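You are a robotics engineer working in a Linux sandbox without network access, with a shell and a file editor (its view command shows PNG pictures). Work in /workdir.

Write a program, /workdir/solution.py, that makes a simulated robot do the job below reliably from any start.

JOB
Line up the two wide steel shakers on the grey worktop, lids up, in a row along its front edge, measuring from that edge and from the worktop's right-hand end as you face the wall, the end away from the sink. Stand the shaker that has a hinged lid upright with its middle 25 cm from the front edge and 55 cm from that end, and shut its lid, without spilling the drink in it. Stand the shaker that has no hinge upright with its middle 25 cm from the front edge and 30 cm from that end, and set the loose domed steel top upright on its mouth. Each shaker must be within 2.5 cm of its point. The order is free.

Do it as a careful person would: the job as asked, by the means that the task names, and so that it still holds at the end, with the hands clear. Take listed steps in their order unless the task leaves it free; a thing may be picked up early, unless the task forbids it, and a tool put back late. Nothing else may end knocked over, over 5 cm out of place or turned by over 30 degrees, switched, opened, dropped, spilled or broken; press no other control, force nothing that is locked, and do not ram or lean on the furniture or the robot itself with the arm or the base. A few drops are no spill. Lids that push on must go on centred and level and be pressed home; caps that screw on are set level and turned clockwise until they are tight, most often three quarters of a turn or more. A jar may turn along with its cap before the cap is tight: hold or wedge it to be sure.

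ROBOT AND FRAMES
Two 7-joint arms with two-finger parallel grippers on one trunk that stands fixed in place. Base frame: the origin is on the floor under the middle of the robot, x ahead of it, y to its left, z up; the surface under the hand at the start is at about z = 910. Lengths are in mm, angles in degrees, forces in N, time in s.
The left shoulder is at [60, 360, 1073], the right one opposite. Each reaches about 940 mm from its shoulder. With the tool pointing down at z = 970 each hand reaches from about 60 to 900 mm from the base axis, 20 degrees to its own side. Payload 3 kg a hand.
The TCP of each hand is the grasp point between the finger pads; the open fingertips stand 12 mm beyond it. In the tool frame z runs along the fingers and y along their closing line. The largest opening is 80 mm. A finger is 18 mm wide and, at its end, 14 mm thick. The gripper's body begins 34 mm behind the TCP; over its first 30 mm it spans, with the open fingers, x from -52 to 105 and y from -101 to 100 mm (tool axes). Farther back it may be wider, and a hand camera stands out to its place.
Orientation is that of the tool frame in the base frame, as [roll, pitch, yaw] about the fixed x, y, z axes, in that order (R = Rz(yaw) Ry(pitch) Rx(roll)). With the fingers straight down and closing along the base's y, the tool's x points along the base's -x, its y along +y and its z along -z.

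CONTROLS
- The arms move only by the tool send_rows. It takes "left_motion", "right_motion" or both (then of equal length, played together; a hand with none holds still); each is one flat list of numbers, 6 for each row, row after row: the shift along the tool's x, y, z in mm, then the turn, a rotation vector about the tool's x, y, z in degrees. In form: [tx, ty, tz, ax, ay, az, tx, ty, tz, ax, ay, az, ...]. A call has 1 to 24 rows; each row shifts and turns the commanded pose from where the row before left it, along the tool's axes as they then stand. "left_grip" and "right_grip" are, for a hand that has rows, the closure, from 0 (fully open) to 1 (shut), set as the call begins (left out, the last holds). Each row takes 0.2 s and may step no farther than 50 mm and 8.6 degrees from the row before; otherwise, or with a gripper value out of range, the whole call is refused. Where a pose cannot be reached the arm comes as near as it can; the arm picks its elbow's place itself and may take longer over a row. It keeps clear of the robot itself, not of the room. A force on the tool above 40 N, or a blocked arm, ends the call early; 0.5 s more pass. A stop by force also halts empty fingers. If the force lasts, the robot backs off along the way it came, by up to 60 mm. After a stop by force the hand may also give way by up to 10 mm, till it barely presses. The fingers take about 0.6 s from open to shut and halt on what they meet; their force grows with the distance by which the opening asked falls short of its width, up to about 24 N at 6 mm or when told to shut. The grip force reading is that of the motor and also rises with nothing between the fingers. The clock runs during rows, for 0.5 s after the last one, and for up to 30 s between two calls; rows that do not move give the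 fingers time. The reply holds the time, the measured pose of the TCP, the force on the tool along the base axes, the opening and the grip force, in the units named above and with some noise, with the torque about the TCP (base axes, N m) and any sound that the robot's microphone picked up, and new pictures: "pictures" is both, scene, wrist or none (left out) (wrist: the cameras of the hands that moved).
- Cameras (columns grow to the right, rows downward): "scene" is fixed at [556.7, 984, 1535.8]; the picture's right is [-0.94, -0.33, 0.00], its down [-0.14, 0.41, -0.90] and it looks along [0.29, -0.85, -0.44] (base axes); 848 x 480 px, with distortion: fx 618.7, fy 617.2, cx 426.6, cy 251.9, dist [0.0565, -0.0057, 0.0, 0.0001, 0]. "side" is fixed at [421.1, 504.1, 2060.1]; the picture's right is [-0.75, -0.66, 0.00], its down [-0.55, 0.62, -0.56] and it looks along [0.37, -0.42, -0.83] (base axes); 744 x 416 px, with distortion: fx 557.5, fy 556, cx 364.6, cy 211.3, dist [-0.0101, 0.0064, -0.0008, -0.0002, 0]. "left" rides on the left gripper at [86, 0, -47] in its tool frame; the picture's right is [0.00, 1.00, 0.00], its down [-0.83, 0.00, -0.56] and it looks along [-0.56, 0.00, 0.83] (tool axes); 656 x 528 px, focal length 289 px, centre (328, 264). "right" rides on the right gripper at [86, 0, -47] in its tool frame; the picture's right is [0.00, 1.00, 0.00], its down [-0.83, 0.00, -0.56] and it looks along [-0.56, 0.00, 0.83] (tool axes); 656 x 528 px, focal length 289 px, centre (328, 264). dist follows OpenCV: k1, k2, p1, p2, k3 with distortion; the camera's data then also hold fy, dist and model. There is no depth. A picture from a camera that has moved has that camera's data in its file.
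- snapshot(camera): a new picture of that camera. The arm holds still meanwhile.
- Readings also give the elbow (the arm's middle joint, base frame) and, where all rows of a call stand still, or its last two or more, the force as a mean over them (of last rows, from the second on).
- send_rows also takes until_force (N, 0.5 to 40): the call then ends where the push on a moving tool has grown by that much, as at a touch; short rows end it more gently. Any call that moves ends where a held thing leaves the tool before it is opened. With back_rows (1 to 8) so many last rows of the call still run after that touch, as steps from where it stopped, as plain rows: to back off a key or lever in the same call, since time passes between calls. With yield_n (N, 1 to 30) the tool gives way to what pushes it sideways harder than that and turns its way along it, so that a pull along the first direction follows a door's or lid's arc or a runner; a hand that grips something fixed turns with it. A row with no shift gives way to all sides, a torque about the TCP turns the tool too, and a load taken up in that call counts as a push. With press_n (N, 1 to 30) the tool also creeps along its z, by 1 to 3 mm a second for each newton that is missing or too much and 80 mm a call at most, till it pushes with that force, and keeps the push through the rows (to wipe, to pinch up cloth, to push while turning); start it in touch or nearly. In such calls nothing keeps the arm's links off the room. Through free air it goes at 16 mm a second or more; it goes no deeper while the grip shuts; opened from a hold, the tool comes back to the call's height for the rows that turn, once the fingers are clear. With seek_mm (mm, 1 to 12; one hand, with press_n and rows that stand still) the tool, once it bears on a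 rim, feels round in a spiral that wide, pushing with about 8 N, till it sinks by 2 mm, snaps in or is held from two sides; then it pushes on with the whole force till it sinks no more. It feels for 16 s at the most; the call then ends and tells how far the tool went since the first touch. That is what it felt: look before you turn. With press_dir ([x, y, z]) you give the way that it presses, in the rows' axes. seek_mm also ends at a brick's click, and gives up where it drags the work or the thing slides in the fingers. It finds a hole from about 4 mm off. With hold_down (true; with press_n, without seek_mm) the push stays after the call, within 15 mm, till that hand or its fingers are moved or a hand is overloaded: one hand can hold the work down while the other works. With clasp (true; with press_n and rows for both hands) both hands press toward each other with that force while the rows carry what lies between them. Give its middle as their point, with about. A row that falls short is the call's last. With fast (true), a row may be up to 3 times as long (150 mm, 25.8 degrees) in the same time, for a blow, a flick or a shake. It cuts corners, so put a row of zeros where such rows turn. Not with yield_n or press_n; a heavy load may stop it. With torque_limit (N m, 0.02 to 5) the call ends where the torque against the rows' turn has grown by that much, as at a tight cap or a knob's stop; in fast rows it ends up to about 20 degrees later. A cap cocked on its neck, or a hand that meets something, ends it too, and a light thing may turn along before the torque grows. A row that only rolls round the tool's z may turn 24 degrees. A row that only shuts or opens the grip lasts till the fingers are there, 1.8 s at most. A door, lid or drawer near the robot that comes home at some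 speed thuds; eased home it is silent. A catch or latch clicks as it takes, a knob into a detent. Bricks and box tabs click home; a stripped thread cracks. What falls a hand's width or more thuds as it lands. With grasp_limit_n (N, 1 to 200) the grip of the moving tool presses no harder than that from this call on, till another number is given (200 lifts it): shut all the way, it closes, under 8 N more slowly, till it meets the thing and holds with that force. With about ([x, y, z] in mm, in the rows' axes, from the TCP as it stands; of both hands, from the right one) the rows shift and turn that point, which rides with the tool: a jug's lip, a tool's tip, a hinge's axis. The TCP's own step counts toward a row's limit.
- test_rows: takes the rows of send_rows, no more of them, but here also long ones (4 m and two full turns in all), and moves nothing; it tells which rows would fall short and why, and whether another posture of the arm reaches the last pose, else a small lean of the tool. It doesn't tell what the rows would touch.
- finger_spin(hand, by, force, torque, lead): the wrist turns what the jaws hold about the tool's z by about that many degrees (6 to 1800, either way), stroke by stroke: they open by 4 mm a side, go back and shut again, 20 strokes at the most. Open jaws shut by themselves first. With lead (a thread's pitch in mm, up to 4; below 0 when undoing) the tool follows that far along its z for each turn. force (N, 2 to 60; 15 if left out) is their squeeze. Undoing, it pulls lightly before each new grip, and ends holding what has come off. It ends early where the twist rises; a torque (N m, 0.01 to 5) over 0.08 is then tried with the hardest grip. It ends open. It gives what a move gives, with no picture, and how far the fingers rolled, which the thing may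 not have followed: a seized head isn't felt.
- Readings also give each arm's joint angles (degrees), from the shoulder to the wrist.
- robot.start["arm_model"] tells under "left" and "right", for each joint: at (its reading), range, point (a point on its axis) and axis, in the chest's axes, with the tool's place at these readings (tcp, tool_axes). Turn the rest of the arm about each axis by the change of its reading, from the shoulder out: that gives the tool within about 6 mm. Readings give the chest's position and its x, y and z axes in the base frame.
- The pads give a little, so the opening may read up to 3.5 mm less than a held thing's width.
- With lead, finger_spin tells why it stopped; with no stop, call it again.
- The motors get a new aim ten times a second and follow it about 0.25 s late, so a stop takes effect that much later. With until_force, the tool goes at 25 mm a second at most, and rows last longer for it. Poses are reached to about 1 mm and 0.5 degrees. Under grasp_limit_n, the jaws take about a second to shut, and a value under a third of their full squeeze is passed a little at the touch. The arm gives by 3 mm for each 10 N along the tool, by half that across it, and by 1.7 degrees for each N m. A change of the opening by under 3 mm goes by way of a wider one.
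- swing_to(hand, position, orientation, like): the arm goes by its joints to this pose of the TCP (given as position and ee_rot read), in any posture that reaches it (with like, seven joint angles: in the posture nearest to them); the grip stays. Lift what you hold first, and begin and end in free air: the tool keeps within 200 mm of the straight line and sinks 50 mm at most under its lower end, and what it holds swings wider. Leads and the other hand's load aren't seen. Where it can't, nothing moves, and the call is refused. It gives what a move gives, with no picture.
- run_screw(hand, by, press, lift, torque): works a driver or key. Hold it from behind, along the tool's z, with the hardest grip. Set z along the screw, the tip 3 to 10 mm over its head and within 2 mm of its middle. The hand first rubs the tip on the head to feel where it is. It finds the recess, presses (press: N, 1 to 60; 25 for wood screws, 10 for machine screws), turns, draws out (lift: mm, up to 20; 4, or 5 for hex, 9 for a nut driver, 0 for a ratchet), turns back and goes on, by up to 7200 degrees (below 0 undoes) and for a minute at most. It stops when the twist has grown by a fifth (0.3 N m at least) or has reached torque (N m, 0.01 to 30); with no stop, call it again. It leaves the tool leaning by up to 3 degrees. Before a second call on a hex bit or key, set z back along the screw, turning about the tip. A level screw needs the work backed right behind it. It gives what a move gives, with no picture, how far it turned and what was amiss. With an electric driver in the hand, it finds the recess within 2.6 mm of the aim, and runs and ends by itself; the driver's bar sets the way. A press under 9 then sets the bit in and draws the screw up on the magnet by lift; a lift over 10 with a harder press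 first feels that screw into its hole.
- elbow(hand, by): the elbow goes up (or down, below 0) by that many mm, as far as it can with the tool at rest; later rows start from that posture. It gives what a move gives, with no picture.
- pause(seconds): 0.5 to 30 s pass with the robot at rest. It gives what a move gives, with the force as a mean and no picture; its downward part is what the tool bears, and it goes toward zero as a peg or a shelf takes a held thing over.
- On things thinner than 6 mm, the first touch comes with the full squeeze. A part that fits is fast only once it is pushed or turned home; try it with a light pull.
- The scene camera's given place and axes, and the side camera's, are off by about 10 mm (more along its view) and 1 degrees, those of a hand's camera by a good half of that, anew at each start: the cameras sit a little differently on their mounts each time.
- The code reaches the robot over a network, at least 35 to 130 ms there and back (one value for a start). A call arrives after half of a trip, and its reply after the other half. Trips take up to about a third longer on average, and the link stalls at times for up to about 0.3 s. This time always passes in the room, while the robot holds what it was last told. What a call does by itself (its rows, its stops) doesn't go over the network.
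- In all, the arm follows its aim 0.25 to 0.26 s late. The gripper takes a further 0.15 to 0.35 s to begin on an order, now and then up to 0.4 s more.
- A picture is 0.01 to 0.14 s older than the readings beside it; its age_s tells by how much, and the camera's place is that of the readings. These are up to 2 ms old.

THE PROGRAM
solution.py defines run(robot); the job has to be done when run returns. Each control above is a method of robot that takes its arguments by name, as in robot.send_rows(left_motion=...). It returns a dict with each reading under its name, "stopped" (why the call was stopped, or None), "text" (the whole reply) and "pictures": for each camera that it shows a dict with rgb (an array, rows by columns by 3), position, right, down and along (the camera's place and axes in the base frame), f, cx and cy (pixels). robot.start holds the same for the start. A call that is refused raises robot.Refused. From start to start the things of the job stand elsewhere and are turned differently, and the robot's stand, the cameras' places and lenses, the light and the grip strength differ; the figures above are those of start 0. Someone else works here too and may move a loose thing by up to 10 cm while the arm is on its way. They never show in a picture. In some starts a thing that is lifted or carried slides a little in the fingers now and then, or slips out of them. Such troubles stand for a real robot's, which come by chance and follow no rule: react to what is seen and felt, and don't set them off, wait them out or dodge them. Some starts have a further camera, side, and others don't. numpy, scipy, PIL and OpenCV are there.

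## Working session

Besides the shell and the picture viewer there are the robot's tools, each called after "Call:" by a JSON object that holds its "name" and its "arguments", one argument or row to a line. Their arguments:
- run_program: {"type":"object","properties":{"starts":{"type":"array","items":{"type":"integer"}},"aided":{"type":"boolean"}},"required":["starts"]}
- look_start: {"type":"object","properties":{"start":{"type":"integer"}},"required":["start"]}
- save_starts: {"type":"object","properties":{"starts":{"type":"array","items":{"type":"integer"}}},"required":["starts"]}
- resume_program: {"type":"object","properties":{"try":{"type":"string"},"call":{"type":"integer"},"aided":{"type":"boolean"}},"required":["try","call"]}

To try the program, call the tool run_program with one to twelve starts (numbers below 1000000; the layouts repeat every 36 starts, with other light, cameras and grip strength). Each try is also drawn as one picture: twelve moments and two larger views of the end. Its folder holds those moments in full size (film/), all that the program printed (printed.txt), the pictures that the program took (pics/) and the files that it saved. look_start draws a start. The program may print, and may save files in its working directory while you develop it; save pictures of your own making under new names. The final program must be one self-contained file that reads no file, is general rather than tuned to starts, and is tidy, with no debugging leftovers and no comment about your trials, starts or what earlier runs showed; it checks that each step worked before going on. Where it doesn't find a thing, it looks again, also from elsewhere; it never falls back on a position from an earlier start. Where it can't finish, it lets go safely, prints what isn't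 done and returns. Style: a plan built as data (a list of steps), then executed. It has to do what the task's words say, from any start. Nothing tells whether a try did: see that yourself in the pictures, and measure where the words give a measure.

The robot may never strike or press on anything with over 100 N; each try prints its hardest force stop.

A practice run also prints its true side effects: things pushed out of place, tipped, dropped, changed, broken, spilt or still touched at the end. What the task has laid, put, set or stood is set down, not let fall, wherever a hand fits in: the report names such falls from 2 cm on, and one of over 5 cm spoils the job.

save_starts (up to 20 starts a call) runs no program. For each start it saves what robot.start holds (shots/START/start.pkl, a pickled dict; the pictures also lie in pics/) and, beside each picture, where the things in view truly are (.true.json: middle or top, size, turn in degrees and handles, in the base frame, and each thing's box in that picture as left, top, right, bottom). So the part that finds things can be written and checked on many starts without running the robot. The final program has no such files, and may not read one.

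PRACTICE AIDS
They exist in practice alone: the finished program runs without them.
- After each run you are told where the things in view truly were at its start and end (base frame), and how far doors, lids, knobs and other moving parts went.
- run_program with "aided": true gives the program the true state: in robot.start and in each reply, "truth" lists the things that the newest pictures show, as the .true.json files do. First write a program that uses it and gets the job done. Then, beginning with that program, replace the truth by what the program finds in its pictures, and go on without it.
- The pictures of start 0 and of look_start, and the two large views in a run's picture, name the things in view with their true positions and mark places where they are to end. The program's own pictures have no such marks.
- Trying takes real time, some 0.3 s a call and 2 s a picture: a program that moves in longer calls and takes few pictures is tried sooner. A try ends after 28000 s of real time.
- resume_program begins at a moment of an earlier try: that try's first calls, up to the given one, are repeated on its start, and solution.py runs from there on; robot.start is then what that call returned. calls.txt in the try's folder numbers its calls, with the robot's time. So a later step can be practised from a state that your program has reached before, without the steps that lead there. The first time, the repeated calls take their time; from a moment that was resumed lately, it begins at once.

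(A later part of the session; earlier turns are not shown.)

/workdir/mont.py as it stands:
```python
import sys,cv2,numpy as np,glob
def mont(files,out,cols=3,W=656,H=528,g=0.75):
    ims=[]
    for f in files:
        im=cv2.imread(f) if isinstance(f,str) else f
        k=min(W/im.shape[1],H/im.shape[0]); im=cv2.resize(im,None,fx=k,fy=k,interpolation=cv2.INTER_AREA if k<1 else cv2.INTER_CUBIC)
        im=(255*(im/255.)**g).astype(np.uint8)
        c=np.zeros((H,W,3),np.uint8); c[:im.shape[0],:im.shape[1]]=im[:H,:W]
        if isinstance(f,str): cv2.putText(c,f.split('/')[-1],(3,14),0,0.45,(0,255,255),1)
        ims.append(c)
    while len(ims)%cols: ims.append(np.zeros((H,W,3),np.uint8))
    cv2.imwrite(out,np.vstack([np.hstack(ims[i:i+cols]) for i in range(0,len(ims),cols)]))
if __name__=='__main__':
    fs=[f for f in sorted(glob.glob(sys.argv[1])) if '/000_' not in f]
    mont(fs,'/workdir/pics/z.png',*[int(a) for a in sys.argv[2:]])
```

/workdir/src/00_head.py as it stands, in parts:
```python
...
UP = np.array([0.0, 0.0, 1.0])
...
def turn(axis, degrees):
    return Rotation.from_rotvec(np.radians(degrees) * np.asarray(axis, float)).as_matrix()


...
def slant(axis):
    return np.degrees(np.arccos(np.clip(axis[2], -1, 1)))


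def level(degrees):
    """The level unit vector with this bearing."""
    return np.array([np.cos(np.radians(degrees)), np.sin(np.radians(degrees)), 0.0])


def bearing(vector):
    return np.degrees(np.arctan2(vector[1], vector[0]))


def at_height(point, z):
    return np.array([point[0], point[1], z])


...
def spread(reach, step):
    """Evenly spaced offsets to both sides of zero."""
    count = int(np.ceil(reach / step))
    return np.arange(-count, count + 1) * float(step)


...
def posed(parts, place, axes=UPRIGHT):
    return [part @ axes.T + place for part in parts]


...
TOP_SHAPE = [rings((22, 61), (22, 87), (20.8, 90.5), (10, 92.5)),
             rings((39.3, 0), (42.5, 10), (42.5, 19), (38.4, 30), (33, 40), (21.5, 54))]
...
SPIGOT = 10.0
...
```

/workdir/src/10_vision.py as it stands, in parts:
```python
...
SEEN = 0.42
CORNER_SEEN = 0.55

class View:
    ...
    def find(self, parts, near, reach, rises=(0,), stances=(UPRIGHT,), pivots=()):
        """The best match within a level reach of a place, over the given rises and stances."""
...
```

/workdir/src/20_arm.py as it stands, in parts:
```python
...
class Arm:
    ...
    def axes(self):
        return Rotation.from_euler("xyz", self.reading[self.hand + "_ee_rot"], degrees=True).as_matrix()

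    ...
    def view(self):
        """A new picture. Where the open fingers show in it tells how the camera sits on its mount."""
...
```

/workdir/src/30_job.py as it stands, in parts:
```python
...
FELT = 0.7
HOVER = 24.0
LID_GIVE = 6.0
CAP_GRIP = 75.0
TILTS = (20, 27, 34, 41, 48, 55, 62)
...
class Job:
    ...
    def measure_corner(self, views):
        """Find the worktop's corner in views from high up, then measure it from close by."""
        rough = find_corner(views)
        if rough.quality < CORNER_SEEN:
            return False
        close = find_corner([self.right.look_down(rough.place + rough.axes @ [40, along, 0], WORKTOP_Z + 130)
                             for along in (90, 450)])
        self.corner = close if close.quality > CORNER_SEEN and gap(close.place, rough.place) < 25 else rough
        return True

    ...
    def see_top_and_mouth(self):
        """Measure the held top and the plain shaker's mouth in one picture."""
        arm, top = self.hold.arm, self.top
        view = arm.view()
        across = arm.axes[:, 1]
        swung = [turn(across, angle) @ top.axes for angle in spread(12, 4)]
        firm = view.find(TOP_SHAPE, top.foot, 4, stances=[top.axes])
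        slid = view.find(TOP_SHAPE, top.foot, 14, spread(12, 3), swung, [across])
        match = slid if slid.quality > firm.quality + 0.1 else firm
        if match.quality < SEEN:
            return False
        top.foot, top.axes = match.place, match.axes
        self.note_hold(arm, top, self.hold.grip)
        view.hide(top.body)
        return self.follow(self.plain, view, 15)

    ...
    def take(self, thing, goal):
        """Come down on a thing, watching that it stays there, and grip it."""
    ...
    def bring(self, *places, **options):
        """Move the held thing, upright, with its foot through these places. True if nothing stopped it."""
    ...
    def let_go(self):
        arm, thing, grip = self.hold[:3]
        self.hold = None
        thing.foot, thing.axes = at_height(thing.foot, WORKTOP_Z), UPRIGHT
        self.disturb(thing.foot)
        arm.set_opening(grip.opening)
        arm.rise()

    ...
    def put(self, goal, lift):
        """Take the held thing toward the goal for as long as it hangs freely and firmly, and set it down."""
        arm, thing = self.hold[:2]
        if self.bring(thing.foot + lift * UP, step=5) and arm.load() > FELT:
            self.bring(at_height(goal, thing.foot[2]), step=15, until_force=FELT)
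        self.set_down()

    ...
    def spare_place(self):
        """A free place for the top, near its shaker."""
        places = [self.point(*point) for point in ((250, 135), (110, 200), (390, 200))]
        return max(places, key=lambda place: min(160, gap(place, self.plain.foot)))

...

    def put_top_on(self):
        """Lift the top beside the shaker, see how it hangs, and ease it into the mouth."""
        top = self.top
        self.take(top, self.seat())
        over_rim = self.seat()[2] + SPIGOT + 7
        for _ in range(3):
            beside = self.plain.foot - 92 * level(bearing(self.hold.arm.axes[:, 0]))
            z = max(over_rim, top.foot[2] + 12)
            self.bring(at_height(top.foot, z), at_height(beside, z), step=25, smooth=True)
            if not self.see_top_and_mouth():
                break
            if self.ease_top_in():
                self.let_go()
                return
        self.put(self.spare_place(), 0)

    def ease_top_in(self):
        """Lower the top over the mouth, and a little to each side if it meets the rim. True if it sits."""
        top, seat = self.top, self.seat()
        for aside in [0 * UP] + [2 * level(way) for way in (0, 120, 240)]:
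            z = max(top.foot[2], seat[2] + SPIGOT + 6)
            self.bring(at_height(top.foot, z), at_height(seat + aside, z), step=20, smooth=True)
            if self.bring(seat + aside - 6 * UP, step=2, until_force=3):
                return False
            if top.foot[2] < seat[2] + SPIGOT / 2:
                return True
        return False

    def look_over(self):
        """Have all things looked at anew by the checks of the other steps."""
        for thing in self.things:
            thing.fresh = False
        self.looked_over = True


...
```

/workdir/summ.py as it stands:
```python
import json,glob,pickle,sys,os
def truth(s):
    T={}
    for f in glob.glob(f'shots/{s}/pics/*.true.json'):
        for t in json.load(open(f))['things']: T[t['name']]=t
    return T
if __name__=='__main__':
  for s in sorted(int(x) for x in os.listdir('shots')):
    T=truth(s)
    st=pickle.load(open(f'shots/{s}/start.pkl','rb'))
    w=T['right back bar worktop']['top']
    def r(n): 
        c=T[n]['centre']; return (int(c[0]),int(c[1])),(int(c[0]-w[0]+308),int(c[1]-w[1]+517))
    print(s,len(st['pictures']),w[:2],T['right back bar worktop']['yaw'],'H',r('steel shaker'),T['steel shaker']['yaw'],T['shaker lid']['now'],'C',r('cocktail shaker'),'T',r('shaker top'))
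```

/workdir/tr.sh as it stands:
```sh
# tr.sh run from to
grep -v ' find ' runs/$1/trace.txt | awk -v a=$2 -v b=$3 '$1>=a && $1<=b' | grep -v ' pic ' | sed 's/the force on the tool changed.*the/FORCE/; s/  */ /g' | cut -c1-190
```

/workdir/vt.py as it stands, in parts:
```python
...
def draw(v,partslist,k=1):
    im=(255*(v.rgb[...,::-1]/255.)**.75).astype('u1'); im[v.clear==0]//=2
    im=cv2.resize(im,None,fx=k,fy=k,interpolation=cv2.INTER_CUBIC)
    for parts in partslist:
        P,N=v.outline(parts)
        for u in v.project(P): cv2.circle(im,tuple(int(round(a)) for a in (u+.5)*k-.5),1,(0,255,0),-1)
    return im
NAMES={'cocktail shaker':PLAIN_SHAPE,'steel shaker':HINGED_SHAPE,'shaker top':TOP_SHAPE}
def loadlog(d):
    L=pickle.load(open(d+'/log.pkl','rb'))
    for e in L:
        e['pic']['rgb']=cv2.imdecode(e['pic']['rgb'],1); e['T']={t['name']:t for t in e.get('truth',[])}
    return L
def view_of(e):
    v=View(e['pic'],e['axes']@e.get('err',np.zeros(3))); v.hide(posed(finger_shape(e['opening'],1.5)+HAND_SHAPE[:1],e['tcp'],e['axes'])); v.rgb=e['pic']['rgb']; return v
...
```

Call:
{"name": "run_program", "arguments": {
  "starts": [110,111,114,115,117,118,119,122,123,125,126,128],
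  "aided": true
}}

```text
start 110: the program ran to its end; ended at 200 s after 90 calls; force stops 0; side effects: none; picture: runs/015_start110/film.png
truly, at the start (base frame, mm): steel shaker middle [901.0, 149.0, 993.0], turned -12.0 degrees; right back bar worktop top [888.0, -33.0, 910.0], turned -90.0 degrees; shaker lid middle [915.0, 218.0, 1122.0], turned to 115.2 degrees (shut 0.0, open 120.0); cocktail shaker middle [802.0, -112.0, 981.0], turned 173.0 degrees; shaker top middle [849.0, -397.0, 956.0], turned 92.0 degrees
truly, at the end (base frame, mm): steel shaker middle [832.0, -2.0, 993.0], turned -17.0 degrees; right back bar worktop top [888.0, -33.0, 910.0], turned -90.0 degrees; shaker lid middle [831.0, -3.0, 1080.0], turned to -0.0 degrees (shut 0.0, open 120.0); cocktail shaker middle [828.0, -252.0, 981.0], turned 173.0 degrees; shaker top middle [829.0, -252.0, 1088.0], turned 92.0 degrees
truly, parts that move: shaker lid turns from 0 (shut) to 120 (open) degrees: 115.2 at the start, -0 to 115.4 on the way, -0 at the end; spray bottle trigger turns from 0 (shut) to 20 (open) degrees: -0 at the start, -0 to -0 on the way, -0 at the end

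start 111: the program ran to its end; ended at 224 s after 96 calls; force stops 0; side effects: none; picture: runs/015_start111/film.png
truly, at the start (base frame, mm): steel shaker middle [927.0, 250.0, 993.0], turned 0.0 degrees; right back bar worktop top [838.0, 67.0, 910.0], turned -90.0 degrees; shaker lid middle [927.0, 321.0, 1122.0], turned to 115.2 degrees (shut 0.0, open 120.0); cocktail shaker middle [837.0, -25.0, 981.0], turned 159.0 degrees; shaker top middle [855.0, -302.0, 956.0], turned 174.0 degrees
truly, at the end (base frame, mm): steel shaker middle [780.0, 100.0, 993.0], turned -2.0 degrees; right back bar worktop top [838.0, 67.0, 910.0], turned -90.0 degrees; shaker lid middle [780.0, 99.0, 1080.0], turned to -0.0 degrees (shut 0.0, open 120.0); cocktail shaker middle [780.0, -147.0, 981.0], turned 165.0 degrees; shaker top middle [780.0, -146.0, 1088.0], turned 175.0 degrees
truly, parts that move: shaker lid turns from 0 (shut) to 120 (open) degrees: 115.2 at the start, -0 to 115.2 on the way, -0 at the end; spray bottle trigger turns from 0 (shut) to 20 (open) degrees: -0 at the start, -0 to -0 on the way, -0 at the end
stand the plain shaker on its point: the plain shaker is no longer under the hand

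start 114: the program ran to its end; ended at 194 s after 88 calls; force stops 0; side effects: none; picture: runs/015_start114/film.png
truly, at the start (base frame, mm): steel shaker middle [904.0, 143.0, 993.0], turned 1.0 degrees; right back bar worktop top [838.0, -33.0, 910.0], turned -90.0 degrees; shaker lid middle [903.0, 214.0, 1122.0], turned to 115.2 degrees (shut 0.0, open 120.0); cocktail shaker middle [816.0, -135.0, 981.0], turned 124.0 degrees; shaker top middle [816.0, -370.0, 956.0], turned 177.0 degrees
truly, at the end (base frame, mm): steel shaker middle [781.0, 0.0, 993.0], turned -2.0 degrees; right back bar worktop top [838.0, -33.0, 910.0], turned -90.0 degrees; shaker lid middle [780.0, -2.0, 1080.0], turned to -0.0 degrees (shut 0.0, open 120.0); cocktail shaker middle [779.0, -250.0, 981.0], turned 123.0 degrees; shaker top middle [778.0, -249.0, 1088.0], turned 177.0 degrees
truly, parts that move: shaker lid turns from 0 (shut) to 120 (open) degrees: 115.2 at the start, -0 to 115.6 on the way, -0 at the end; spray bottle trigger turns from 0 (shut) to 20 (open) degrees: -0 at the start, -0 to -0 on the way, -0 at the end

start 115: the program ran to its end; ended at 201 s after 88 calls; force stops 0; side effects: none; picture: runs/015_start115/film.png
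truly, at the start (base frame, mm): steel shaker middle [881.0, 181.0, 993.0], turned -1.0 degrees; right back bar worktop top [838.0, 17.0, 910.0], turned -90.0 degrees; shaker lid middle [882.0, 252.0, 1122.0], turned to 115.2 degrees (shut 0.0, open 120.0); cocktail shaker middle [779.0, -88.0, 981.0], turned -140.0 degrees; shaker top middle [786.0, -335.0, 956.0], turned 10.0 degrees
truly, at the end (base frame, mm): steel shaker middle [779.0, 54.0, 993.0], turned -3.0 degrees; right back bar worktop top [838.0, 17.0, 910.0], turned -90.0 degrees; shaker lid middle [779.0, 52.0, 1080.0], turned to -0.0 degrees (shut 0.0, open 120.0); cocktail shaker middle [779.0, -195.0, 981.0], turned -137.0 degrees; shaker top middle [779.0, -194.0, 1088.0], turned 10.0 degrees
truly, parts that move: shaker lid turns from 0 (shut) to 120 (open) degrees: 115.2 at the start, -0 to 115.5 on the way, -0 at the end; spray bottle trigger turns from 0 (shut) to 20 (open) degrees: -0 at the start, -0 to -0 on the way, -0 at the end

start 117: the program ran to its end; ended at 205 s after 88 calls; force stops 0; side effects: none; picture: runs/015_start117/film.png
truly, at the start (base frame, mm): steel shaker middle [926.0, 200.0, 993.0], turned 0.0 degrees; right back bar worktop top [888.0, 17.0, 910.0], turned -90.0 degrees; shaker lid middle [926.0, 271.0, 1122.0], turned to 115.2 degrees (shut 0.0, open 120.0); cocktail shaker middle [845.0, -76.0, 981.0], turned -118.0 degrees; shaker top middle [876.0, -357.0, 956.0], turned -170.0 degrees
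truly, at the end (base frame, mm): steel shaker middle [830.0, 49.0, 993.0], turned -1.0 degrees; right back bar worktop top [888.0, 17.0, 910.0], turned -90.0 degrees; shaker lid middle [829.0, 47.0, 1080.0], turned to -0.0 degrees (shut 0.0, open 120.0); cocktail shaker middle [832.0, -206.0, 981.0], turned -122.0 degrees; shaker top middle [832.0, -207.0, 1088.0], turned -170.0 degrees
truly, parts that move: shaker lid turns from 0 (shut) to 120 (open) degrees: 115.2 at the start, -0 to 115.5 on the way, -0 at the end; spray bottle trigger turns from 0 (shut) to 20 (open) degrees: -0 at the start, -0 to -0 on the way, -0 at the end; glasswasher start button slides from 0 (shut) to 2 (open) mm: -0 at the start, -0 to -0 on the way, -0 at the end

start 118: the program ran to its end; ended at 224 s after 102 calls; force stops 0; side effects: none; picture: runs/015_start118/film.png
truly, at the start (base frame, mm): steel shaker middle [828.0, 196.0, 993.0], turned 9.0 degrees; right back bar worktop top [838.0, 17.0, 910.0], turned -90.0 degrees; shaker lid middle [817.0, 266.0, 1122.0], turned to 115.2 degrees (shut 0.0, open 120.0); cocktail shaker middle [740.0, -57.0, 981.0], turned -85.0 degrees; shaker top middle [769.0, -316.0, 956.0], turned 136.0 degrees
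truly, at the end (base frame, mm): steel shaker middle [782.0, 51.0, 993.0], turned 6.0 degrees; right back bar worktop top [838.0, 17.0, 910.0], turned -90.0 degrees; shaker lid middle [782.0, 49.0, 1080.0], turned to -0.0 degrees (shut 0.0, open 120.0); cocktail shaker middle [780.0, -202.0, 981.0], turned -88.0 degrees; shaker top middle [780.0, -202.0, 1088.0], turned 136.0 degrees
truly, parts that move: shaker lid turns from 0 (shut) to 120 (open) degrees: 115.2 at the start, -0 to 115.8 on the way, -0 at the end; spray bottle trigger turns from 0 (shut) to 20 (open) degrees: -0 at the start, -0 to -0 on the way, -0 at the end; glasswasher start button slides from 0 (shut) to 2 (open) mm: -0 at the start, -0 to -0 on the way, -0 at the end

start 119: the program ran to its end; ended at 247 s after 107 calls; force stops 0; side effects: none; picture: runs/015_start119/film.png
truly, at the start (base frame, mm): steel shaker middle [882.0, 250.0, 993.0], turned 0.0 degrees; right back bar worktop top [838.0, 67.0, 910.0], turned -90.0 degrees; shaker lid middle [882.0, 321.0, 1122.0], turned to 115.2 degrees (shut 0.0, open 120.0); cocktail shaker middle [732.0, -20.0, 981.0], turned 0.0 degrees; shaker top middle [761.0, -269.0, 956.0], turned 6.0 degrees
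truly, at the end (base frame, mm): steel shaker middle [775.0, 99.0, 993.0], turned 0.0 degrees; right back bar worktop top [838.0, 67.0, 910.0], turned -90.0 degrees; shaker lid middle [775.0, 97.0, 1080.0], turned to -0.0 degrees (shut 0.0, open 120.0); cocktail shaker middle [781.0, -156.0, 981.0], turned 0.0 degrees; shaker top middle [782.0, -156.0, 1088.0], turned 6.0 degrees
truly, parts that move: shaker lid turns from 0 (shut) to 120 (open) degrees: 115.2 at the start, -0 to 115.9 on the way, -0 at the end; spray bottle trigger turns from 0 (shut) to 20 (open) degrees: -0 at the start, -0 to -0 on the way, -0 at the end

start 122: the program ran to its end; ended at 198 s after 88 calls; force stops 0; side effects: none; picture: runs/015_start122/film.png
truly, at the start (base frame, mm): steel shaker middle [902.0, 200.0, 993.0], turned 0.0 degrees; right back bar worktop top [888.0, 17.0, 910.0], turned -90.0 degrees; shaker lid middle [902.0, 271.0, 1122.0], turned to 115.2 degrees (shut 0.0, open 120.0); cocktail shaker middle [820.0, -89.0, 981.0], turned 87.0 degrees; shaker top middle [841.0, -320.0, 956.0], turned -129.0 degrees
truly, at the end (base frame, mm): steel shaker middle [831.0, 46.0, 993.0], turned -4.0 degrees; right back bar worktop top [888.0, 17.0, 910.0], turned -90.0 degrees; shaker lid middle [831.0, 45.0, 1080.0], turned to -0.0 degrees (shut 0.0, open 120.0); cocktail shaker middle [832.0, -205.0, 981.0], turned 84.0 degrees; shaker top middle [832.0, -204.0, 1088.0], turned -129.0 degrees
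truly, parts that move: shaker lid turns from 0 (shut) to 120 (open) degrees: 115.2 at the start, -0 to 115.2 on the way, -0 at the end; spray bottle trigger turns from 0 (shut) to 20 (open) degrees: -0 at the start, -0 to -0 on the way, -0 at the end

start 123: the program ran to its end; ended at 202 s after 88 calls; force stops 0; side effects: none; picture: runs/015_start123/film.png
truly, at the start (base frame, mm): steel shaker middle [936.0, 250.0, 993.0], turned 0.0 degrees; right back bar worktop top [888.0, 67.0, 910.0], turned -90.0 degrees; shaker lid middle [936.0, 321.0, 1122.0], turned to 115.2 degrees (shut 0.0, open 120.0); cocktail shaker middle [844.0, -39.0, 981.0], turned -91.0 degrees; shaker top middle [823.0, -269.0, 956.0], turned 4.0 degrees
truly, at the end (base frame, mm): steel shaker middle [831.0, 98.0, 993.0], turned -2.0 degrees; right back bar worktop top [888.0, 67.0, 910.0], turned -90.0 degrees; shaker lid middle [830.0, 97.0, 1080.0], turned to -0.0 degrees (shut 0.0, open 120.0); cocktail shaker middle [831.0, -153.0, 981.0], turned -93.0 degrees; shaker top middle [832.0, -153.0, 1088.0], turned 4.0 degrees
truly, parts that move: shaker lid turns from 0 (shut) to 120 (open) degrees: 115.2 at the start, -0 to 115.6 on the way, -0 at the end; spray bottle trigger turns from 0 (shut) to 20 (open) degrees: -0 at the start, -0 to -0 on the way, -0 at the end

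start 125: the program ran to its end; ended at 198 s after 88 calls; force stops 0; side effects: none; picture: runs/015_start125/film.png
truly, at the start (base frame, mm): steel shaker middle [897.0, 205.0, 993.0], turned -6.0 degrees; right back bar worktop top [838.0, 17.0, 910.0], turned -90.0 degrees; shaker lid middle [904.0, 276.0, 1122.0], turned to 115.2 degrees (shut 0.0, open 120.0); cocktail shaker middle [819.0, -70.0, 981.0], turned -127.0 degrees; shaker top middle [831.0, -319.0, 956.0], turned -97.0 degrees
truly, at the end (base frame, mm): steel shaker middle [782.0, 50.0, 993.0], turned -10.0 degrees; right back bar worktop top [838.0, 17.0, 910.0], turned -90.0 degrees; shaker lid middle [781.0, 49.0, 1080.0], turned to -0.0 degrees (shut 0.0, open 120.0); cocktail shaker middle [777.0, -198.0, 981.0], turned -128.0 degrees; shaker top middle [776.0, -198.0, 1088.0], turned -96.0 degrees
truly, parts that move: shaker lid turns from 0 (shut) to 120 (open) degrees: 115.2 at the start, -0 to 115.7 on the way, -0 at the end; spray bottle trigger turns from 0 (shut) to 20 (open) degrees: -0 at the start, -0 to -0 on the way, -0 at the end

start 126: the program ran to its end; ended at 194 s after 88 calls; force stops 0; side effects: none; picture: runs/015_start126/film.png
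truly, at the start (base frame, mm): steel shaker middle [883.0, 265.0, 993.0], turned 11.0 degrees; right back bar worktop top [838.0, 67.0, 910.0], turned -90.0 degrees; shaker lid middle [869.0, 335.0, 1122.0], turned to 115.2 degrees (shut 0.0, open 120.0); cocktail shaker middle [736.0, -20.0, 981.0], turned 0.0 degrees; shaker top middle [778.0, -281.0, 956.0], turned 177.0 degrees
truly, at the end (base frame, mm): steel shaker middle [781.0, 103.0, 993.0], turned 6.0 degrees; right back bar worktop top [838.0, 67.0, 910.0], turned -90.0 degrees; shaker lid middle [781.0, 101.0, 1080.0], turned to -0.0 degrees (shut 0.0, open 120.0); cocktail shaker middle [782.0, -152.0, 981.0], turned -1.0 degrees; shaker top middle [781.0, -151.0, 1088.0], turned 177.0 degrees
truly, parts that move: shaker lid turns from 0 (shut) to 120 (open) degrees: 115.2 at the start, -0 to 116.3 on the way, -0 at the end; spray bottle trigger turns from 0 (shut) to 20 (open) degrees: -0 at the start, -0 to -0 on the way, -0 at the end

start 128: the program ran to its end; ended at 243 s after 115 calls; force stops 0; side effects: none; picture: runs/015_start128/film.png
truly, at the start (base frame, mm): steel shaker middle [862.0, 200.0, 993.0], turned 0.0 degrees; right back bar worktop top [838.0, 17.0, 910.0], turned -90.0 degrees; shaker lid middle [862.0, 271.0, 1122.0], turned to 115.2 degrees (shut 0.0, open 120.0); cocktail shaker middle [770.0, -85.0, 981.0], turned 17.0 degrees; shaker top middle [729.0, -331.0, 956.0], turned -2.0 degrees
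truly, at the end (base frame, mm): steel shaker middle [779.0, 52.0, 993.0], turned -2.0 degrees; right back bar worktop top [838.0, 17.0, 910.0], turned -90.0 degrees; shaker lid middle [778.0, 50.0, 1080.0], turned to -0.0 degrees (shut 0.0, open 120.0); cocktail shaker middle [779.0, -196.0, 981.0], turned 21.0 degrees; shaker top middle [778.0, -195.0, 1088.0], turned -2.0 degrees
truly, parts that move: shaker lid turns from 0 (shut) to 120 (open) degrees: 115.2 at the start, -0 to 115.5 on the way, -0 at the end; spray bottle trigger turns from 0 (shut) to 20 (open) degrees: -0 at the start, -0 to -0 on the way, -0 at the end
set the domed top on the plain shaker: the domed top is no longer under the hand
```

```bash
cd /workdir; cat > brief.sh <<'E'
# brief.sh RUN : key events of each try
for d in runs/$1_start*; do echo "== $d: $(grep -E 'PRINT|choose_grip|left the tool|see_top|corner \[' $d/trace.txt | grep -v spot | sed 's/  */ /g; s/off \[.*//; s/domed top \[[^]]*\]//; s/ F \[.* w / w /; s/choose_grip head/G/; s/tilt //; s/see_top_and_mouth/TM/; s/ERR.*//; s/corner \[\(.*\) 910. *\]/K \1/' | cut -c1-110 | tr '\n' '|')"; done
E
sh brief.sh 015; sh tr.sh 015_start128 150 215 | cut -c1-170
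```

```text
== runs/015_start110:  22.2 K  578. -552. 0.77 0.0| 36.7 K  578. -550. 0.76 0.0| 56.3 G 8 27 | 94.0 G 6 48 | 150.0 G 20 34 | 171.4 TM True  slant 0.0 |
== runs/015_start111:  24.3 K  532. -451.4 0.78 0.5| 40.0 K  528. -450. 0.73 0.0| 64.5 G 13 27 | 75.5 PRINT stand the plain shaker on its point: the plain shaker is no longer under the hand| 79.4 G 12 27 | 117.8 G 16 48 | 175.4 G 10 34 | 198.8 TM True  slant 0.3 |
== runs/015_start114:  20.6 K  528.8 -551.4 0.79 0.5| 36.9 K  528. -550. 0.76 0.0| 55.8 G 8 27 | 92.3 G 14 55 | 148.1 G 40 34 | 169.3 TM True  slant 0.0 |
== runs/015_start115:  23.9 K  530.8 -500.8 0.79 1.0| 38.5 K  528. -498. 0.75 0.0| 57.1 G 12 27 | 95.4 G 16 48 | 154.3 G 20 34 | 175.7 TM True  slant 0.0 |
== runs/015_start117:  23.5 K  575.7 -499. 0.78 -0.5| 39.9 K  578. -502. 0.74 0.0| 63.2 G 8 27 | 101.0 G 14 55 | 156.1 G 20 34 | 178.0 TM True  slant 0.2 |
== runs/015_start118:  23.0 K  530.4 -499.4 0.79 0.5| 38.7 K  528. -500. 0.73 0.0| 61.8 G 12 27 | 89.3 G 8 27 | 126.0 G 27 41 | 179.5 G 20 34 | 199.8 TM True  slant 0.4 |
== runs/015_start119:  22.8 K  528.1 -446.6 0.78 -0.5| 38.7 K  530. -452. 0.76 0.0| 57.3 G 13 27 | 94.4 G 22 41 | 151.7 G 20 34 | 171.9 TM False  slant 0.1 | 201.6 G 0 34 | 222.9 TM True  slant 0.1 |
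== runs/015_start122:  23.4 K  580. -502. 0.79 0.0| 37.8 K  578. -502. 0.75 0.0| 55.5 G 8 27 | 92.4 G 16 48 | 151.3 G 30 34 | 172.5 TM True  slant 0.0 |
== runs/015_start123:  23.4 K  578. -446. 0.76 0.0| 38.1 K  578. -450. 0.76 0.0| 61.9 G 13 27 | 99.4 G 14 55 | 152.9 G 20 34 | 175.0 TM True  slant 0.0 |
== runs/015_start125:  22.5 K  530. -500. 0.79 0.0| 37.5 K  528. -500. 0.76 0.0| 56.5 G 12 27 | 94.5 G 16 48 | 150.8 G 40 41 | 172.2 TM True  slant 0.0 |
== runs/015_start126:  23.0 K  524. -452. 0.78 0.0| 37.7 K  528. -450. 0.74 0.0| 56.8 G 13 27 | 93.6 G 31 48 | 148.8 G 20 34 | 169.5 TM True  slant 0.0 |
== runs/015_start128:  22.5 K  528.4 -501.4 0.79 0.5| 38.9 K  530.4 -499.4 0.75 0.5| 57.6 G 12 27 | 95.9 G 22 41 | 124.3 G 22 41 | 178.6 G 0 34 | 190.9 PRINT set the domed top on the plain shaker: the domed top is no longer under the hand| 197.1 G 30 34 | 218.1 TM True  slant 0.3 |
 151.5 move l 7 [793.3, 15.4, 1063.4] [-175. -41. 22.] F [0.1, -0.5, -2.9] T [-0.14, -0.05, -0.01] w 4.5 stopped in row 5 (left hand): FORCE c 
 153.5 set_opening l 5 [793.2, 15.5, 1063.4] [-175. -41. 22.] F [-0.3, -0.3, 0.2] T [0.01, 0.01, 0.03] w 34.6 
 155.7 move l 8 [785.2, 19.9, 1219.3] [-175. -41. 22.] F [-0.6, 0.5, 0.5] T [-0.01, -0.01, 0.04] w 34.6 
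 157.2 move l 5 [731.0, 53.4, 1220.5] [-180. -34. 0.] F [-0.5, 0.1, 0.2] T [-0.03, -0.01, 0.02] w 79.8 
 157.2 follow True hinged shaker [777.6 51.6 910. ] slant 0.0 ERR [-0.4 -0.4 -0.5] true tilt 0 lid [ 88.5 116. ] true 115.5
 157.2 follow_lid True hinged shaker [777.6 51.6 910. ] slant 0.0 ERR [-0.4 -0.4 -0.5] true tilt 0 lid [ 88.5 116. ] true 115.5 False
 160.4 move l 5 [781.2, 185.7, 1219.1] [180. -34. -21.] F [0.2, -1.0, -0.2] T [0.02, -0.01, 0.01] w 0.0 
 164.0 move l 6 [781.8, 186.3, 1148.1] [-180. -34. -22.] F [0.5, 0.0, -0.6] T [-0.01, -0.03, 0.03] w 0.0 
 164.0 follow True hinged shaker [778.7 50.5 910. ] slant 0.0 ERR [ 0.7 -1.5 -0.5] true tilt 0 lid [ 88.5 116. ] true 115.5
 168.9 move l 20 [777.8, 18.4, 1111.0] [-180. -34. -22.] F [-0.5, -0.3, -0.3] T [0.02, 0.01, 0.02] w 0.0 
 171.6 move l 17 [778.3, 22.6, 1100.6] [180. -34. -21.] F [0.4, 0.1, 1.6] T [0.0, 0.01, 0.0] w 0.0 stopped in row 11 (left hand): FORCE ['thud']
 173.6 move l 7 [778.2, 21.6, 1219.6] [180. -34. -22.] F [0.3, -1.1, -0.2] T [0.0, -0.02, -0.03] w 0.0 
 174.9 move l 4 [734.4, 51.4, 1220.5] [180. -34. 0.] F [0.2, -1.0, 0.9] T [0.0, 0.02, -0.02] w 80.2 
 174.9 follow True hinged shaker [777.6 52. 910. ] slant 0.0 ERR [-1.4 -0. -0.5] true tilt 0 lid [88.5 0. ] true -0.0
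 174.9 follow_lid True hinged shaker [777.6 52. 910. ] slant 0.0 ERR [-1.4 -0. -0.5] true tilt 0 lid [88.5 0. ] true -0.0 True
 178.6 move l 11 [560.7, 400.3, 1271.5] [180. -34. -0.] F [-0.3, 0.3, 0.0] T [-0.04, 0.03, 0.01] w 80.2 
 178.6 choose_grip head 0 tilt 34 off [ 0. 0. 75.]
 181.6 move r 6 [727.8, -332.6, 1220.3] [-180. -34. 0.] F [0.8, 0.3, 0.2] T [0.01, -0.03, -0.01] w 79.9 
 190.9 move r 9 [728.9, -329.7, 1027.5] [-180. -34. 0.] F [0.6, 0.3, -0.8] T [-0.02, -0.01, 0.01] w 79.9 
 190.9 follow False domed top [ 728.3 -331.5 910. ] slant 0.0 ERR [-89.7 4.5 0.2] true tilt 0
 190.9 PRINT set the domed top on the plain shaker: the domed top is no longer under the hand
 193.7 move r 10 [728.8, -330.7, 1219.0] [-180. -34. 0.] F [0.1, 0.6, 0.4] T [-0.02, -0.04, -0.03] w 79.9 
 194.9 move r 3 [682.9, -330.7, 1219.3] [180. -34. 0.] F [0.5, 0.0, -0.8] T [-0.02, 0.0, -0.01] w 79.9 
 194.9 follow False domed top [ 728.3 -331.5 910. ] slant 0.0 ERR [-89.7 4.5 0.2] true tilt 0
 194.9 follow True domed top [ 815.9 -335.2 910. ] slant 0.0 ERR [-2.1 0.8 0.2] true tilt 0
 197.1 move r 5 [735.4, -196.1, 1221.1] [180. -34. -0.] F [-0.5, -0.9, 0.1] T [0.0, 0.02, -0.03] w 79.9 
 197.1 follow True plain shaker [ 779. -195.4 910. ] slant 0.0 ERR [0. 0.6 0. ] true tilt 0
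 197.1 choose_grip head 30 tilt 34 off [ 0. 0. 75.]
 200.1 move r 6 [815.5, -335.5, 1218.5] [-180. -34. 30.] F [-0.6, 0.2, 0.3] T [0.01, -0.01, -0.03] w 79.9 
 208.6 move r 9 [814.8, -335.0, 1026.9] [-180. -34. 30.] F [-0.6, 1.0, -0.6] T [-0.03, -0.01, -0.04] w 79.9 
 208.6 follow True domed top [ 817.9 -335.5 910. ] slant 0.0 ERR [-0.1 0.5 0.2] true tilt 0
 211.3 move r 6 [818.5, -335.5, 985.7] [-180. -34. 30.] F [0.6, 0.1, 0.2] T [-0.01, -0.01, 0.01] w 79.9 
 213.3 set_opening r 5 [818.5, -335.5, 985.8] [-180. -34. 30.] F [0.5, 0.8, -0.1] T [0.01, -0.03, 0.0] w 46.4 
```

```bash
cd /workdir; sh tr.sh 015_start119 160 203 | cut -c1-170; grep ' find ' runs/015_start119/trace.txt | awk '$1>171 && $1<173'; sh tr.sh 015_start118 76 90 | cut -c1-170; sh tr.sh 015_start128 112 125 | cut -c1-170; cat > t9.py <<'E'
from vt import *
from mont import mont
import sys
ims=[]
for a in sys.argv[1:]:
    run,t=a.split(':'); L=loadlog('runs/'+run)
    e=min(L,key=lambda e:abs(e['t']-float(t))); v=view_of(e); T=e['T']
    print({n:(T[n]['centre'],T[n].get('tilt')) for n in NAMES if n in T},e['tcp'])
    ims.append(draw(v,[posed(NAMES[n],np.array(T[n]['centre'])-[0,0,NAMES[n][0][:,2].max()/2]) for n in NAMES if n in T and not T[n].get('tilt')],1))
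mont(ims,'pics/z.png',min(3,len(ims)),656,528,1)
E
python3 t9.py 015_start119:171.9 015_start119:222.9
```

```text
 163.0 move r 9 [760.7, -270.2, 1023.0] [-180. -34. 20.] F [-0.9, -0.3, 0.2] T [0.0, -0.01, 0.01] w 79.9 
 163.0 follow True domed top [ 761.9 -269.2 910. ] slant 0.0 ERR [ 0.9 -0.2 0.2] true tilt 0
 165.7 move r 6 [762.6, -269.4, 985.2] [180. -34. 20.] F [0.3, -0.5, -0.7] T [-0.01, 0.03, -0.04] w 79.9 
 167.7 set_opening r 5 [762.5, -269.0, 985.3] [180. -34. 20.] F [0.1, 0.0, 0.7] T [-0.01, -0.03, 0.0] w 44.7 
 171.9 move r 18 [696.4, -188.2, 1135.6] [180. -34. 20.] F [0.3, -0.8, -1.2] T [-0.01, 0.02, 0.02] w 43.9 
 171.9 see_top_and_mouth False domed top [ 695.8 -188.5 1060.3] slant 0.1 ERR [-0.2 0.5 31.6] true tilt 2
 175.8 move r 2 [695.9, -187.7, 1136.2] [180. -34. 20.] F [-0.2, 0.4, -2.0] T [0.0, -0.01, 0.01] w 43.9 
 177.2 load r 4 [696.0, -187.7, 1136.1] [180. -34. 20.] F [0.2, -0.1, -1.5] T [-0.02, -0.02, 0.0] w 43.9 
 177.2 load 1.06
 184.2 move r 12 [781.5, -318.1, 1134.3] [180. -34. 20.] F [0.8, -0.8, -0.7] T [0.03, 0.0, -0.01] w 43.9 
 189.5 move r 24 [782.5, -316.1, 1063.5] [180. -34. 20.] F [-0.2, 0.2, -1.0] T [0.01, 0.04, 0.02] w 43.9 
 193.7 move r 24 [784.0, -316.3, 1016.3] [180. -34. 20.] F [0.0, -0.7, -0.4] T [0.01, 0.03, -0.03] w 43.9 stopped in row 18 (right hand): FORCE 
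 195.7 set_opening r 5 [783.3, -315.9, 1016.5] [180. -34. 20.] F [-0.3, 1.3, 0.7] T [-0.01, 0.01, 0.01] w 79.6 
 198.3 move r 10 [783.5, -317.0, 1221.3] [180. -34. 20.] F [0.1, 0.5, 0.8] T [0.01, -0.01, 0.0] w 79.6 
 199.7 move r 4 [738.9, -315.4, 1221.3] [-180. -34. -0.] F [0.0, -0.2, -0.5] T [0.0, -0.01, 0.01] w 79.6 
 199.7 follow True domed top [ 783.4 -317.2 910. ] slant 0.0 ERR [ 1.4 -0.2 0.2] true tilt 0
 201.6 move r 5 [737.4, -156.1, 1214.9] [180. -34. 0.] F [1.1, 0.6, 0.4] T [0.0, -0.02, 0.03] w 79.6 
 201.6 follow True plain shaker [ 782.5 -155.6 910. ] slant 0.0 ERR [1.5 0.4 0. ] true tilt 0
 201.6 choose_grip head 0 tilt 34 off [ 0. 0. 75.]
 171.9 find reach 4 q 0.37 [ 692.7 -190.6 1060.3] slant 0.1
 171.9 find reach 14 q 0.42 [ 691.8 -191.6 1049.9] slant 0.8
 76.4 set_opening r 5 [732.5, -18.9, 1036.7] [175. -27. 12.] F [0.0, -0.4, 0.2] T [-0.03, -0.04, 0.03] w 4.9 
 77.7 move r 4 [732.8, -19.0, 1045.9] [175. -27. 12.] F [0.0, 0.1, -2.0] T [0.07, 0.01, 0.0] w 4.9 
 79.0 load r 4 [732.8, -19.0, 1045.8] [175. -27. 12.] F [0.7, 0.1, -1.1] T [0.05, -0.01, 0.01] w 4.9 
 79.0 load 1.77
 82.2 move r 11 [746.3, -72.1, 1047.3] [175. -27. 12.] F [0.8, 0.3, -0.6] T [0.0, 0.0, -0.01] w 7.9 stopped in row 5 (right hand): FORCE 
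 83.8 move r 8 [746.5, -71.9, 1038.5] [175. -27. 12.] F [0.3, -0.2, 0.2] T [-0.02, 0.07, 0.03] w 4.5 stopped in row 6 (right hand): FORCE 
 85.8 set_opening r 5 [746.5, -71.9, 1038.5] [175. -27. 12.] F [0.1, 0.2, -0.7] T [0.02, -0.02, -0.01] w 33.9 
 88.1 move r 9 [746.3, -74.1, 1220.8] [175. -27. 12.] F [-0.3, -0.2, 1.2] T [0.0, 0.0, 0.02] w 33.9 
 89.3 move r 3 [708.7, -108.8, 1218.3] [-180. -34. -0.] F [-0.1, 0.3, -0.2] T [0.0, -0.01, -0.01] w 79.6 
 89.3 follow True plain shaker [ 756.5 -107.1 910. ] slant 0.0 ERR [ 0.5 -0.1 0. ] true tilt 0
 89.3 choose_grip head 8 tilt 27 off [ 6.8 -38.6 126. ]
 112.3 set_opening l 5 [879.3, 162.7, 1062.1] [-175. -41. 22.] F [-0.4, 1.4, -0.9] T [0.07, 0.01, 0.01] w 4.7 
 113.8 move l 4 [880.2, 162.1, 1072.0] [-175. -41. 22.] F [0.5, -0.4, -4.2] T [-0.17, -0.07, 0.0] w 4.7 
 115.1 load l 4 [879.9, 162.6, 1072.1] [-175. -41. 22.] F [0.3, -0.3, -3.2] T [-0.12, -0.05, 0.02] w 4.7 
 115.1 load 3.73
 117.0 move l 13 [867.9, 140.6, 1072.3] [-175. -41. 21.] F [-0.7, 0.0, -2.7] T [-0.13, -0.06, 0.01] w 4.5 stopped in row 3 (left hand): FORCE c 
 118.5 move l 8 [868.0, 141.6, 1065.4] [-175. -41. 21.] F [1.2, -0.1, -2.2] T [-0.14, -0.08, -0.02] w 4.5 stopped in row 5 (left hand): FORCE c 
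 120.5 set_opening l 5 [867.9, 141.7, 1065.3] [-174. -41. 21.] F [0.0, -0.3, -0.2] T [0.05, 0.01, 0.0] w 34.6 
 122.8 move l 8 [851.3, 146.3, 1220.1] [-175. -41. 21.] F [0.3, -0.3, 0.1] T [-0.02, -0.01, -0.01] w 34.6 
 124.3 move l 5 [805.5, 179.1, 1220.3] [-180. -34. 0.] F [-0.5, 0.4, 1.0] T [-0.01, -0.01, -0.03] w 80.0 
 124.3 follow True hinged shaker [852.3 179.3 910. ] slant 0.0 ERR [-0.7 -0.7 -0.5] true tilt 0 lid [ 90. 114.] true 115.4
 124.3 follow_lid True hinged shaker [852.3 179.3 910. ] slant 0.0 ERR [-0.7 -0.7 -0.5] true tilt 0 lid [ 88.5 116. ] true 115.4 False
 124.3 choose_grip head 22 tilt 41 off [ 17.4 -37.2 152.4]
{'cocktail shaker': ([781.0, -156.0, 981.0], 0), 'steel shaker': ([775.0, 99.0, 993.0], 0), 'shaker top': ([696.0, -189.0, 1075.0], 2)} [ 696.4 -188.2 1135.6]
{'cocktail shaker': ([781.0, -156.0, 981.0], 0), 'steel shaker': ([775.0, 99.0, 993.0], 0), 'shaker top': ([688.0, -155.0, 1105.0], 0)} [ 691.  -154.6 1133.3]
```

View /workdir/pics/z.png

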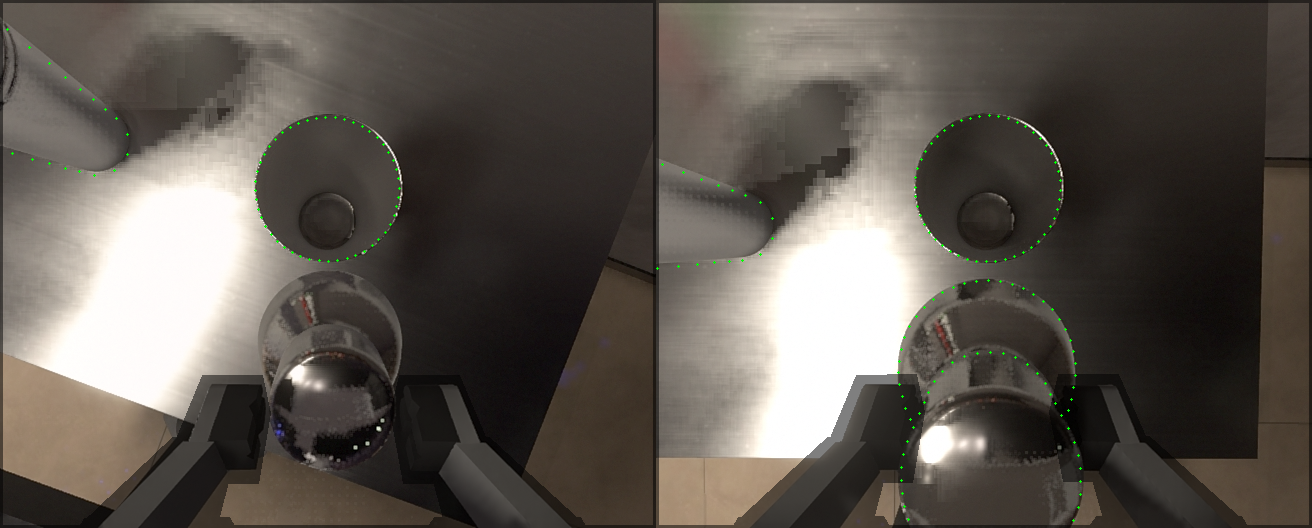

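```bash
cd /workdir; python3 - <<'E'
def sub(f,a,b):
    s=open(f).read(); assert s.count(a)==1,(f,a,s.count(a)); open(f,'w').write(s.replace(a,b))
J='src/30_job.py'
s=open(J).read()
i=s.index('    def put_top_on(self):'); j=s.index('    def look_over(self):')
s=s[:i]+'''    def put_top_on(self):
        """Lift the top beside the shaker, see how it hangs, and ease it into the mouth."""
        top, plain = self.top, self.plain
        self.take(top, self.seat())
        ahead = level(bearing(self.hold.arm.axes[:, 0]))
        side = level(bearing(level(bearing(top.foot - plain.foot)) - 2 * ahead))
        for _ in range(3):
            z = max(self.seat()[2] + CROSSING, top.foot[2] + 18)
            self.bring(at_height(top.foot, z), at_height(plain.foot + 100 * side, z), step=30, smooth=True)
            if not self.see_top_and_mouth():
                break
            if self.ease_top_in():
                self.let_go()
                return
        self.put(self.spare_place(), 0)

    def ease_top_in(self):
        """Lower the top over the mouth, and a little to each side if it meets the rim. True if it sits."""
        top, seat = self.top, self.seat()
        z = max(top.foot[2], seat[2] + SPIGOT + 8)
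        for aside in [0 * UP] + [2 * level(way) for way in (0, 120, 240)]:
            self.bring(at_height(top.foot, z), at_height(seat + aside, z), step=25, smooth=True)
            if self.bring(seat + aside - 6 * UP, step=2.5, until_force=3):
                return False
            if top.foot[2] < seat[2] + SPIGOT / 2:
                return True
            z = top.foot[2] + 6
        return False

'''+s[j:]
open(J,'w').write(s)
sub(J,'HOVER = 24.0\n','HOVER = 24.0\nCROSSING = SPIGOT + 35.0\n')
sub(J,'''        slid = view.find(TOP_SHAPE, top.foot, 14, spread(12, 3), swung, [across])
        match = slid if slid.quality > firm.quality + 0.1 else firm
        if match.quality < SEEN:
''','''        slid = view.find(TOP_SHAPE, top.foot, 14, np.arange(-36, 4, 3), swung, [across])
        match = slid if slid.quality > firm.quality + 0.1 else firm
        if match.quality < WELL_SEEN:
''')
sub('src/10_vision.py','CORNER_SEEN = 0.55','WELL_SEEN = 0.55')
s=open(J).read().replace('CORNER_SEEN','WELL_SEEN'); open(J,'w').write(s)
E
cat > t11.py <<'E'
from vt import *
import sys
for d in sorted(glob.glob('runs/01[45]_start*')):
    L=loadlog(d)
    for e in L:
        if e['tag']!='see_top_and_mouth': continue
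        v=view_of(e); foot=e['tcp']-75*UP; across=e['axes'][:,1]; T=e['T']['shaker top']; t=time.time()
        firm=v.find(TOP_SHAPE,foot,4); slid=v.find(TOP_SHAPE,foot,14,np.arange(-36,4,3),[turn(across,a) for a in spread(12,4)],[across])
        print(d[5:],*[f"q {m.quality:.2f} {m.place+46.25*m.axes[:,2]-T['centre']} sl {slant(m.axes[:,2]):.1f} |" for m in (firm,slid)],T.get('tilt'),round(time.time()-t,1))
E
python3 t11.py
```

```text
014_start16 q 0.64 [-0.13  1.02  0.75] sl 0.0 | q 0.66 [0.51 1.69 2.89] sl 1.9 | 0 4.3
014_start28 q 0.67 [0.59 0.74 0.35] sl 0.0 | q 0.77 [1.63 0.72 1.55] sl 2.1 | 0 4.8
014_start4 q 0.62 [ 1.16 -0.49  0.55] sl 0.0 | q 0.77 [0.9  0.04 1.6 ] sl 3.1 | 0 4.5
014_start4 q 0.73 [0.68 0.29 0.45] sl 0.0 | q 0.76 [0.83 0.85 1.68] sl 2.7 | 0 4.7
014_start4 q 0.71 [ 1.31 -0.27 -0.05] sl 0.0 | q 0.78 [1.43 0.24 1.39] sl 3.3 | 0 4.2
014_start40 q 0.71 [ 0.5  -0.27  0.15] sl 0.0 | q 0.69 [ 1.52 -0.32  1.86] sl 2.2 | 0 3.7
014_start5 q 0.69 [1.25 0.41 1.95] sl 0.0 | q 0.75 [ 0.86 -0.09  0.58] sl 1.6 | 0 2.1
014_start52 q 0.64 [1.18 0.42 2.85] sl 0.0 | q 0.70 [0.48 0.21 2.4 ] sl 1.5 | 0 2.7
015_start110 q 0.73 [ 1.09 -0.26 -0.55] sl 0.0 | q 0.74 [1.78 0.1  1.54] sl 1.9 | 0 2.5
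015_start111 q 0.69 [ 0.87 -0.61  0.15] sl 0.0 | q 0.71 [ 1.49 -0.32  0.01] sl 1.1 | 0 3.9
015_start114 q 0.71 [ 0.85 -0.73 -1.25] sl 0.0 | q 0.70 [ 1.2  -0.12  2.17] sl 1.9 | 0 3.2
015_start115 q 0.67 [ 0.19  1.07 -0.45] sl 0.0 | q 0.73 [1.22 1.6  1.8 ] sl 2.4 | 0 3.5
015_start117 q 0.72 [ 0.37  0.13 -0.35] sl 0.0 | q 0.74 [1.05 0.21 0.22] sl 1.4 | 0 4.1
015_start118 q 0.69 [-0.02  0.36 -0.05] sl 0.0 | q 0.74 [0.79 0.8  0.43] sl 2.1 | 0 4.0
015_start119 q 0.38 [-1.89 -1.88 31.85] sl 0.0 | q 0.69 [1.39 0.59 2.92] sl 0.4 | 2 4.0
015_start119 q 0.72 [ 0.99  0.23 -0.45] sl 0.0 | q 0.74 [1.95 0.3  0.94] sl 2.0 | 0 4.0
015_start122 q 0.64 [ 0.59 -0.52 -0.25] sl 0.0 | q 0.65 [ 0.99 -0.01 -0.68] sl 0.6 | 0 3.6
015_start123 q 0.72 [ 0.77  0.01 -0.05] sl 0.0 | q 0.75 [1.01 0.15 1.22] sl 1.8 | 0 4.0
015_start125 q 0.67 [ 0.98 -0.66 -0.15] sl 0.0 | q 0.67 [ 1.31 -0.42  1.21] sl 1.3 | 0 3.9
015_start126 q 0.73 [ 1.02 -1.1  -0.15] sl 0.0 | q 0.72 [ 1.96 -0.73  1.68] sl 2.2 | 0 3.7
015_start128 q 0.69 [-0.29  0.71  0.35] sl 0.0 | q 0.69 [0.95 1.09 3.02] sl 2.8 | 0 4.1
```

```bash
cd /workdir; sed -i 's/firm=v.find(TOP_SHAPE,foot,4);/firm=v.find(TOP_SHAPE,foot,6,np.arange(-36,4,2));/' t11.py; python3 t11.py
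```

```text
014_start16 q 0.65 [-0.06  1.14  0.94] sl 0.0 | q 0.66 [0.51 1.69 2.89] sl 1.9 | 0 4.1
014_start28 q 0.66 [0.6  0.71 0.52] sl 0.0 | q 0.77 [1.63 0.72 1.55] sl 2.1 | 0 4.2
014_start4 q 0.70 [-0.61  0.32 -1.61] sl 0.0 | q 0.77 [0.9  0.04 1.6 ] sl 3.1 | 0 3.8
014_start4 q 0.73 [-0.45  1.04 -1.07] sl 0.0 | q 0.76 [0.83 0.85 1.68] sl 2.7 | 0 4.2
014_start4 q 0.73 [-0.09  0.45 -1.82] sl 0.0 | q 0.78 [1.43 0.24 1.39] sl 3.3 | 0 3.8
014_start40 q 0.71 [ 0.46 -0.25  0.09] sl 0.0 | q 0.69 [ 1.52 -0.32  1.86] sl 2.2 | 0 3.0
014_start5 q 0.76 [ 0.68 -0.3  -1.29] sl 0.0 | q 0.75 [ 0.86 -0.09  0.58] sl 1.6 | 0 2.3
014_start52 q 0.69 [-0.01 -0.23  1.15] sl 0.0 | q 0.70 [0.48 0.21 2.4 ] sl 1.5 | 0 2.8
015_start110 q 0.75 [ 1.03 -0.38  0.92] sl 0.0 | q 0.74 [1.78 0.1  1.54] sl 1.9 | 0 1.6
015_start111 q 0.71 [ 0.89 -0.49  0.64] sl 0.0 | q 0.71 [ 1.49 -0.32  0.01] sl 1.1 | 0 2.2
015_start114 q 0.69 [ 0.73 -0.77  0.3 ] sl 0.0 | q 0.70 [ 1.2  -0.12  2.17] sl 1.9 | 0 3.1
015_start115 q 0.71 [ 0.47  1.03 -1.65] sl 0.0 | q 0.73 [1.22 1.6  1.8 ] sl 2.4 | 0 2.9
015_start117 q 0.74 [ 0.35 -0.07  0.43] sl 0.0 | q 0.74 [1.05 0.21 0.22] sl 1.4 | 0 3.3
015_start118 q 0.72 [ 0.21  0.37 -1.77] sl 0.0 | q 0.74 [0.79 0.8  0.43] sl 2.1 | 0 3.1
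015_start119 q 0.68 [1.55 0.74 3.45] sl 0.0 | q 0.69 [1.39 0.59 2.92] sl 0.4 | 2 2.8
015_start119 q 0.76 [0.87 0.35 0.82] sl 0.0 | q 0.74 [1.95 0.3  0.94] sl 2.0 | 0 2.6
015_start122 q 0.67 [ 0.86 -0.19 -1.32] sl 0.0 | q 0.65 [ 0.99 -0.01 -0.68] sl 0.6 | 0 2.4
015_start123 q 0.74 [ 0.35 -0.02 -0.62] sl 0.0 | q 0.75 [1.01 0.15 1.22] sl 1.8 | 0 2.6
015_start125 q 0.68 [ 0.68 -0.62  0.44] sl 0.0 | q 0.67 [ 1.31 -0.42  1.21] sl 1.3 | 0 3.7
015_start126 q 0.73 [ 1.07 -1.05 -0.8 ] sl 0.0 | q 0.72 [ 1.96 -0.73  1.68] sl 2.2 | 0 4.0
015_start128 q 0.68 [-0.47  0.66  0.13] sl 0.0 | q 0.69 [0.95 1.09 3.02] sl 2.8 | 0 4.0
```

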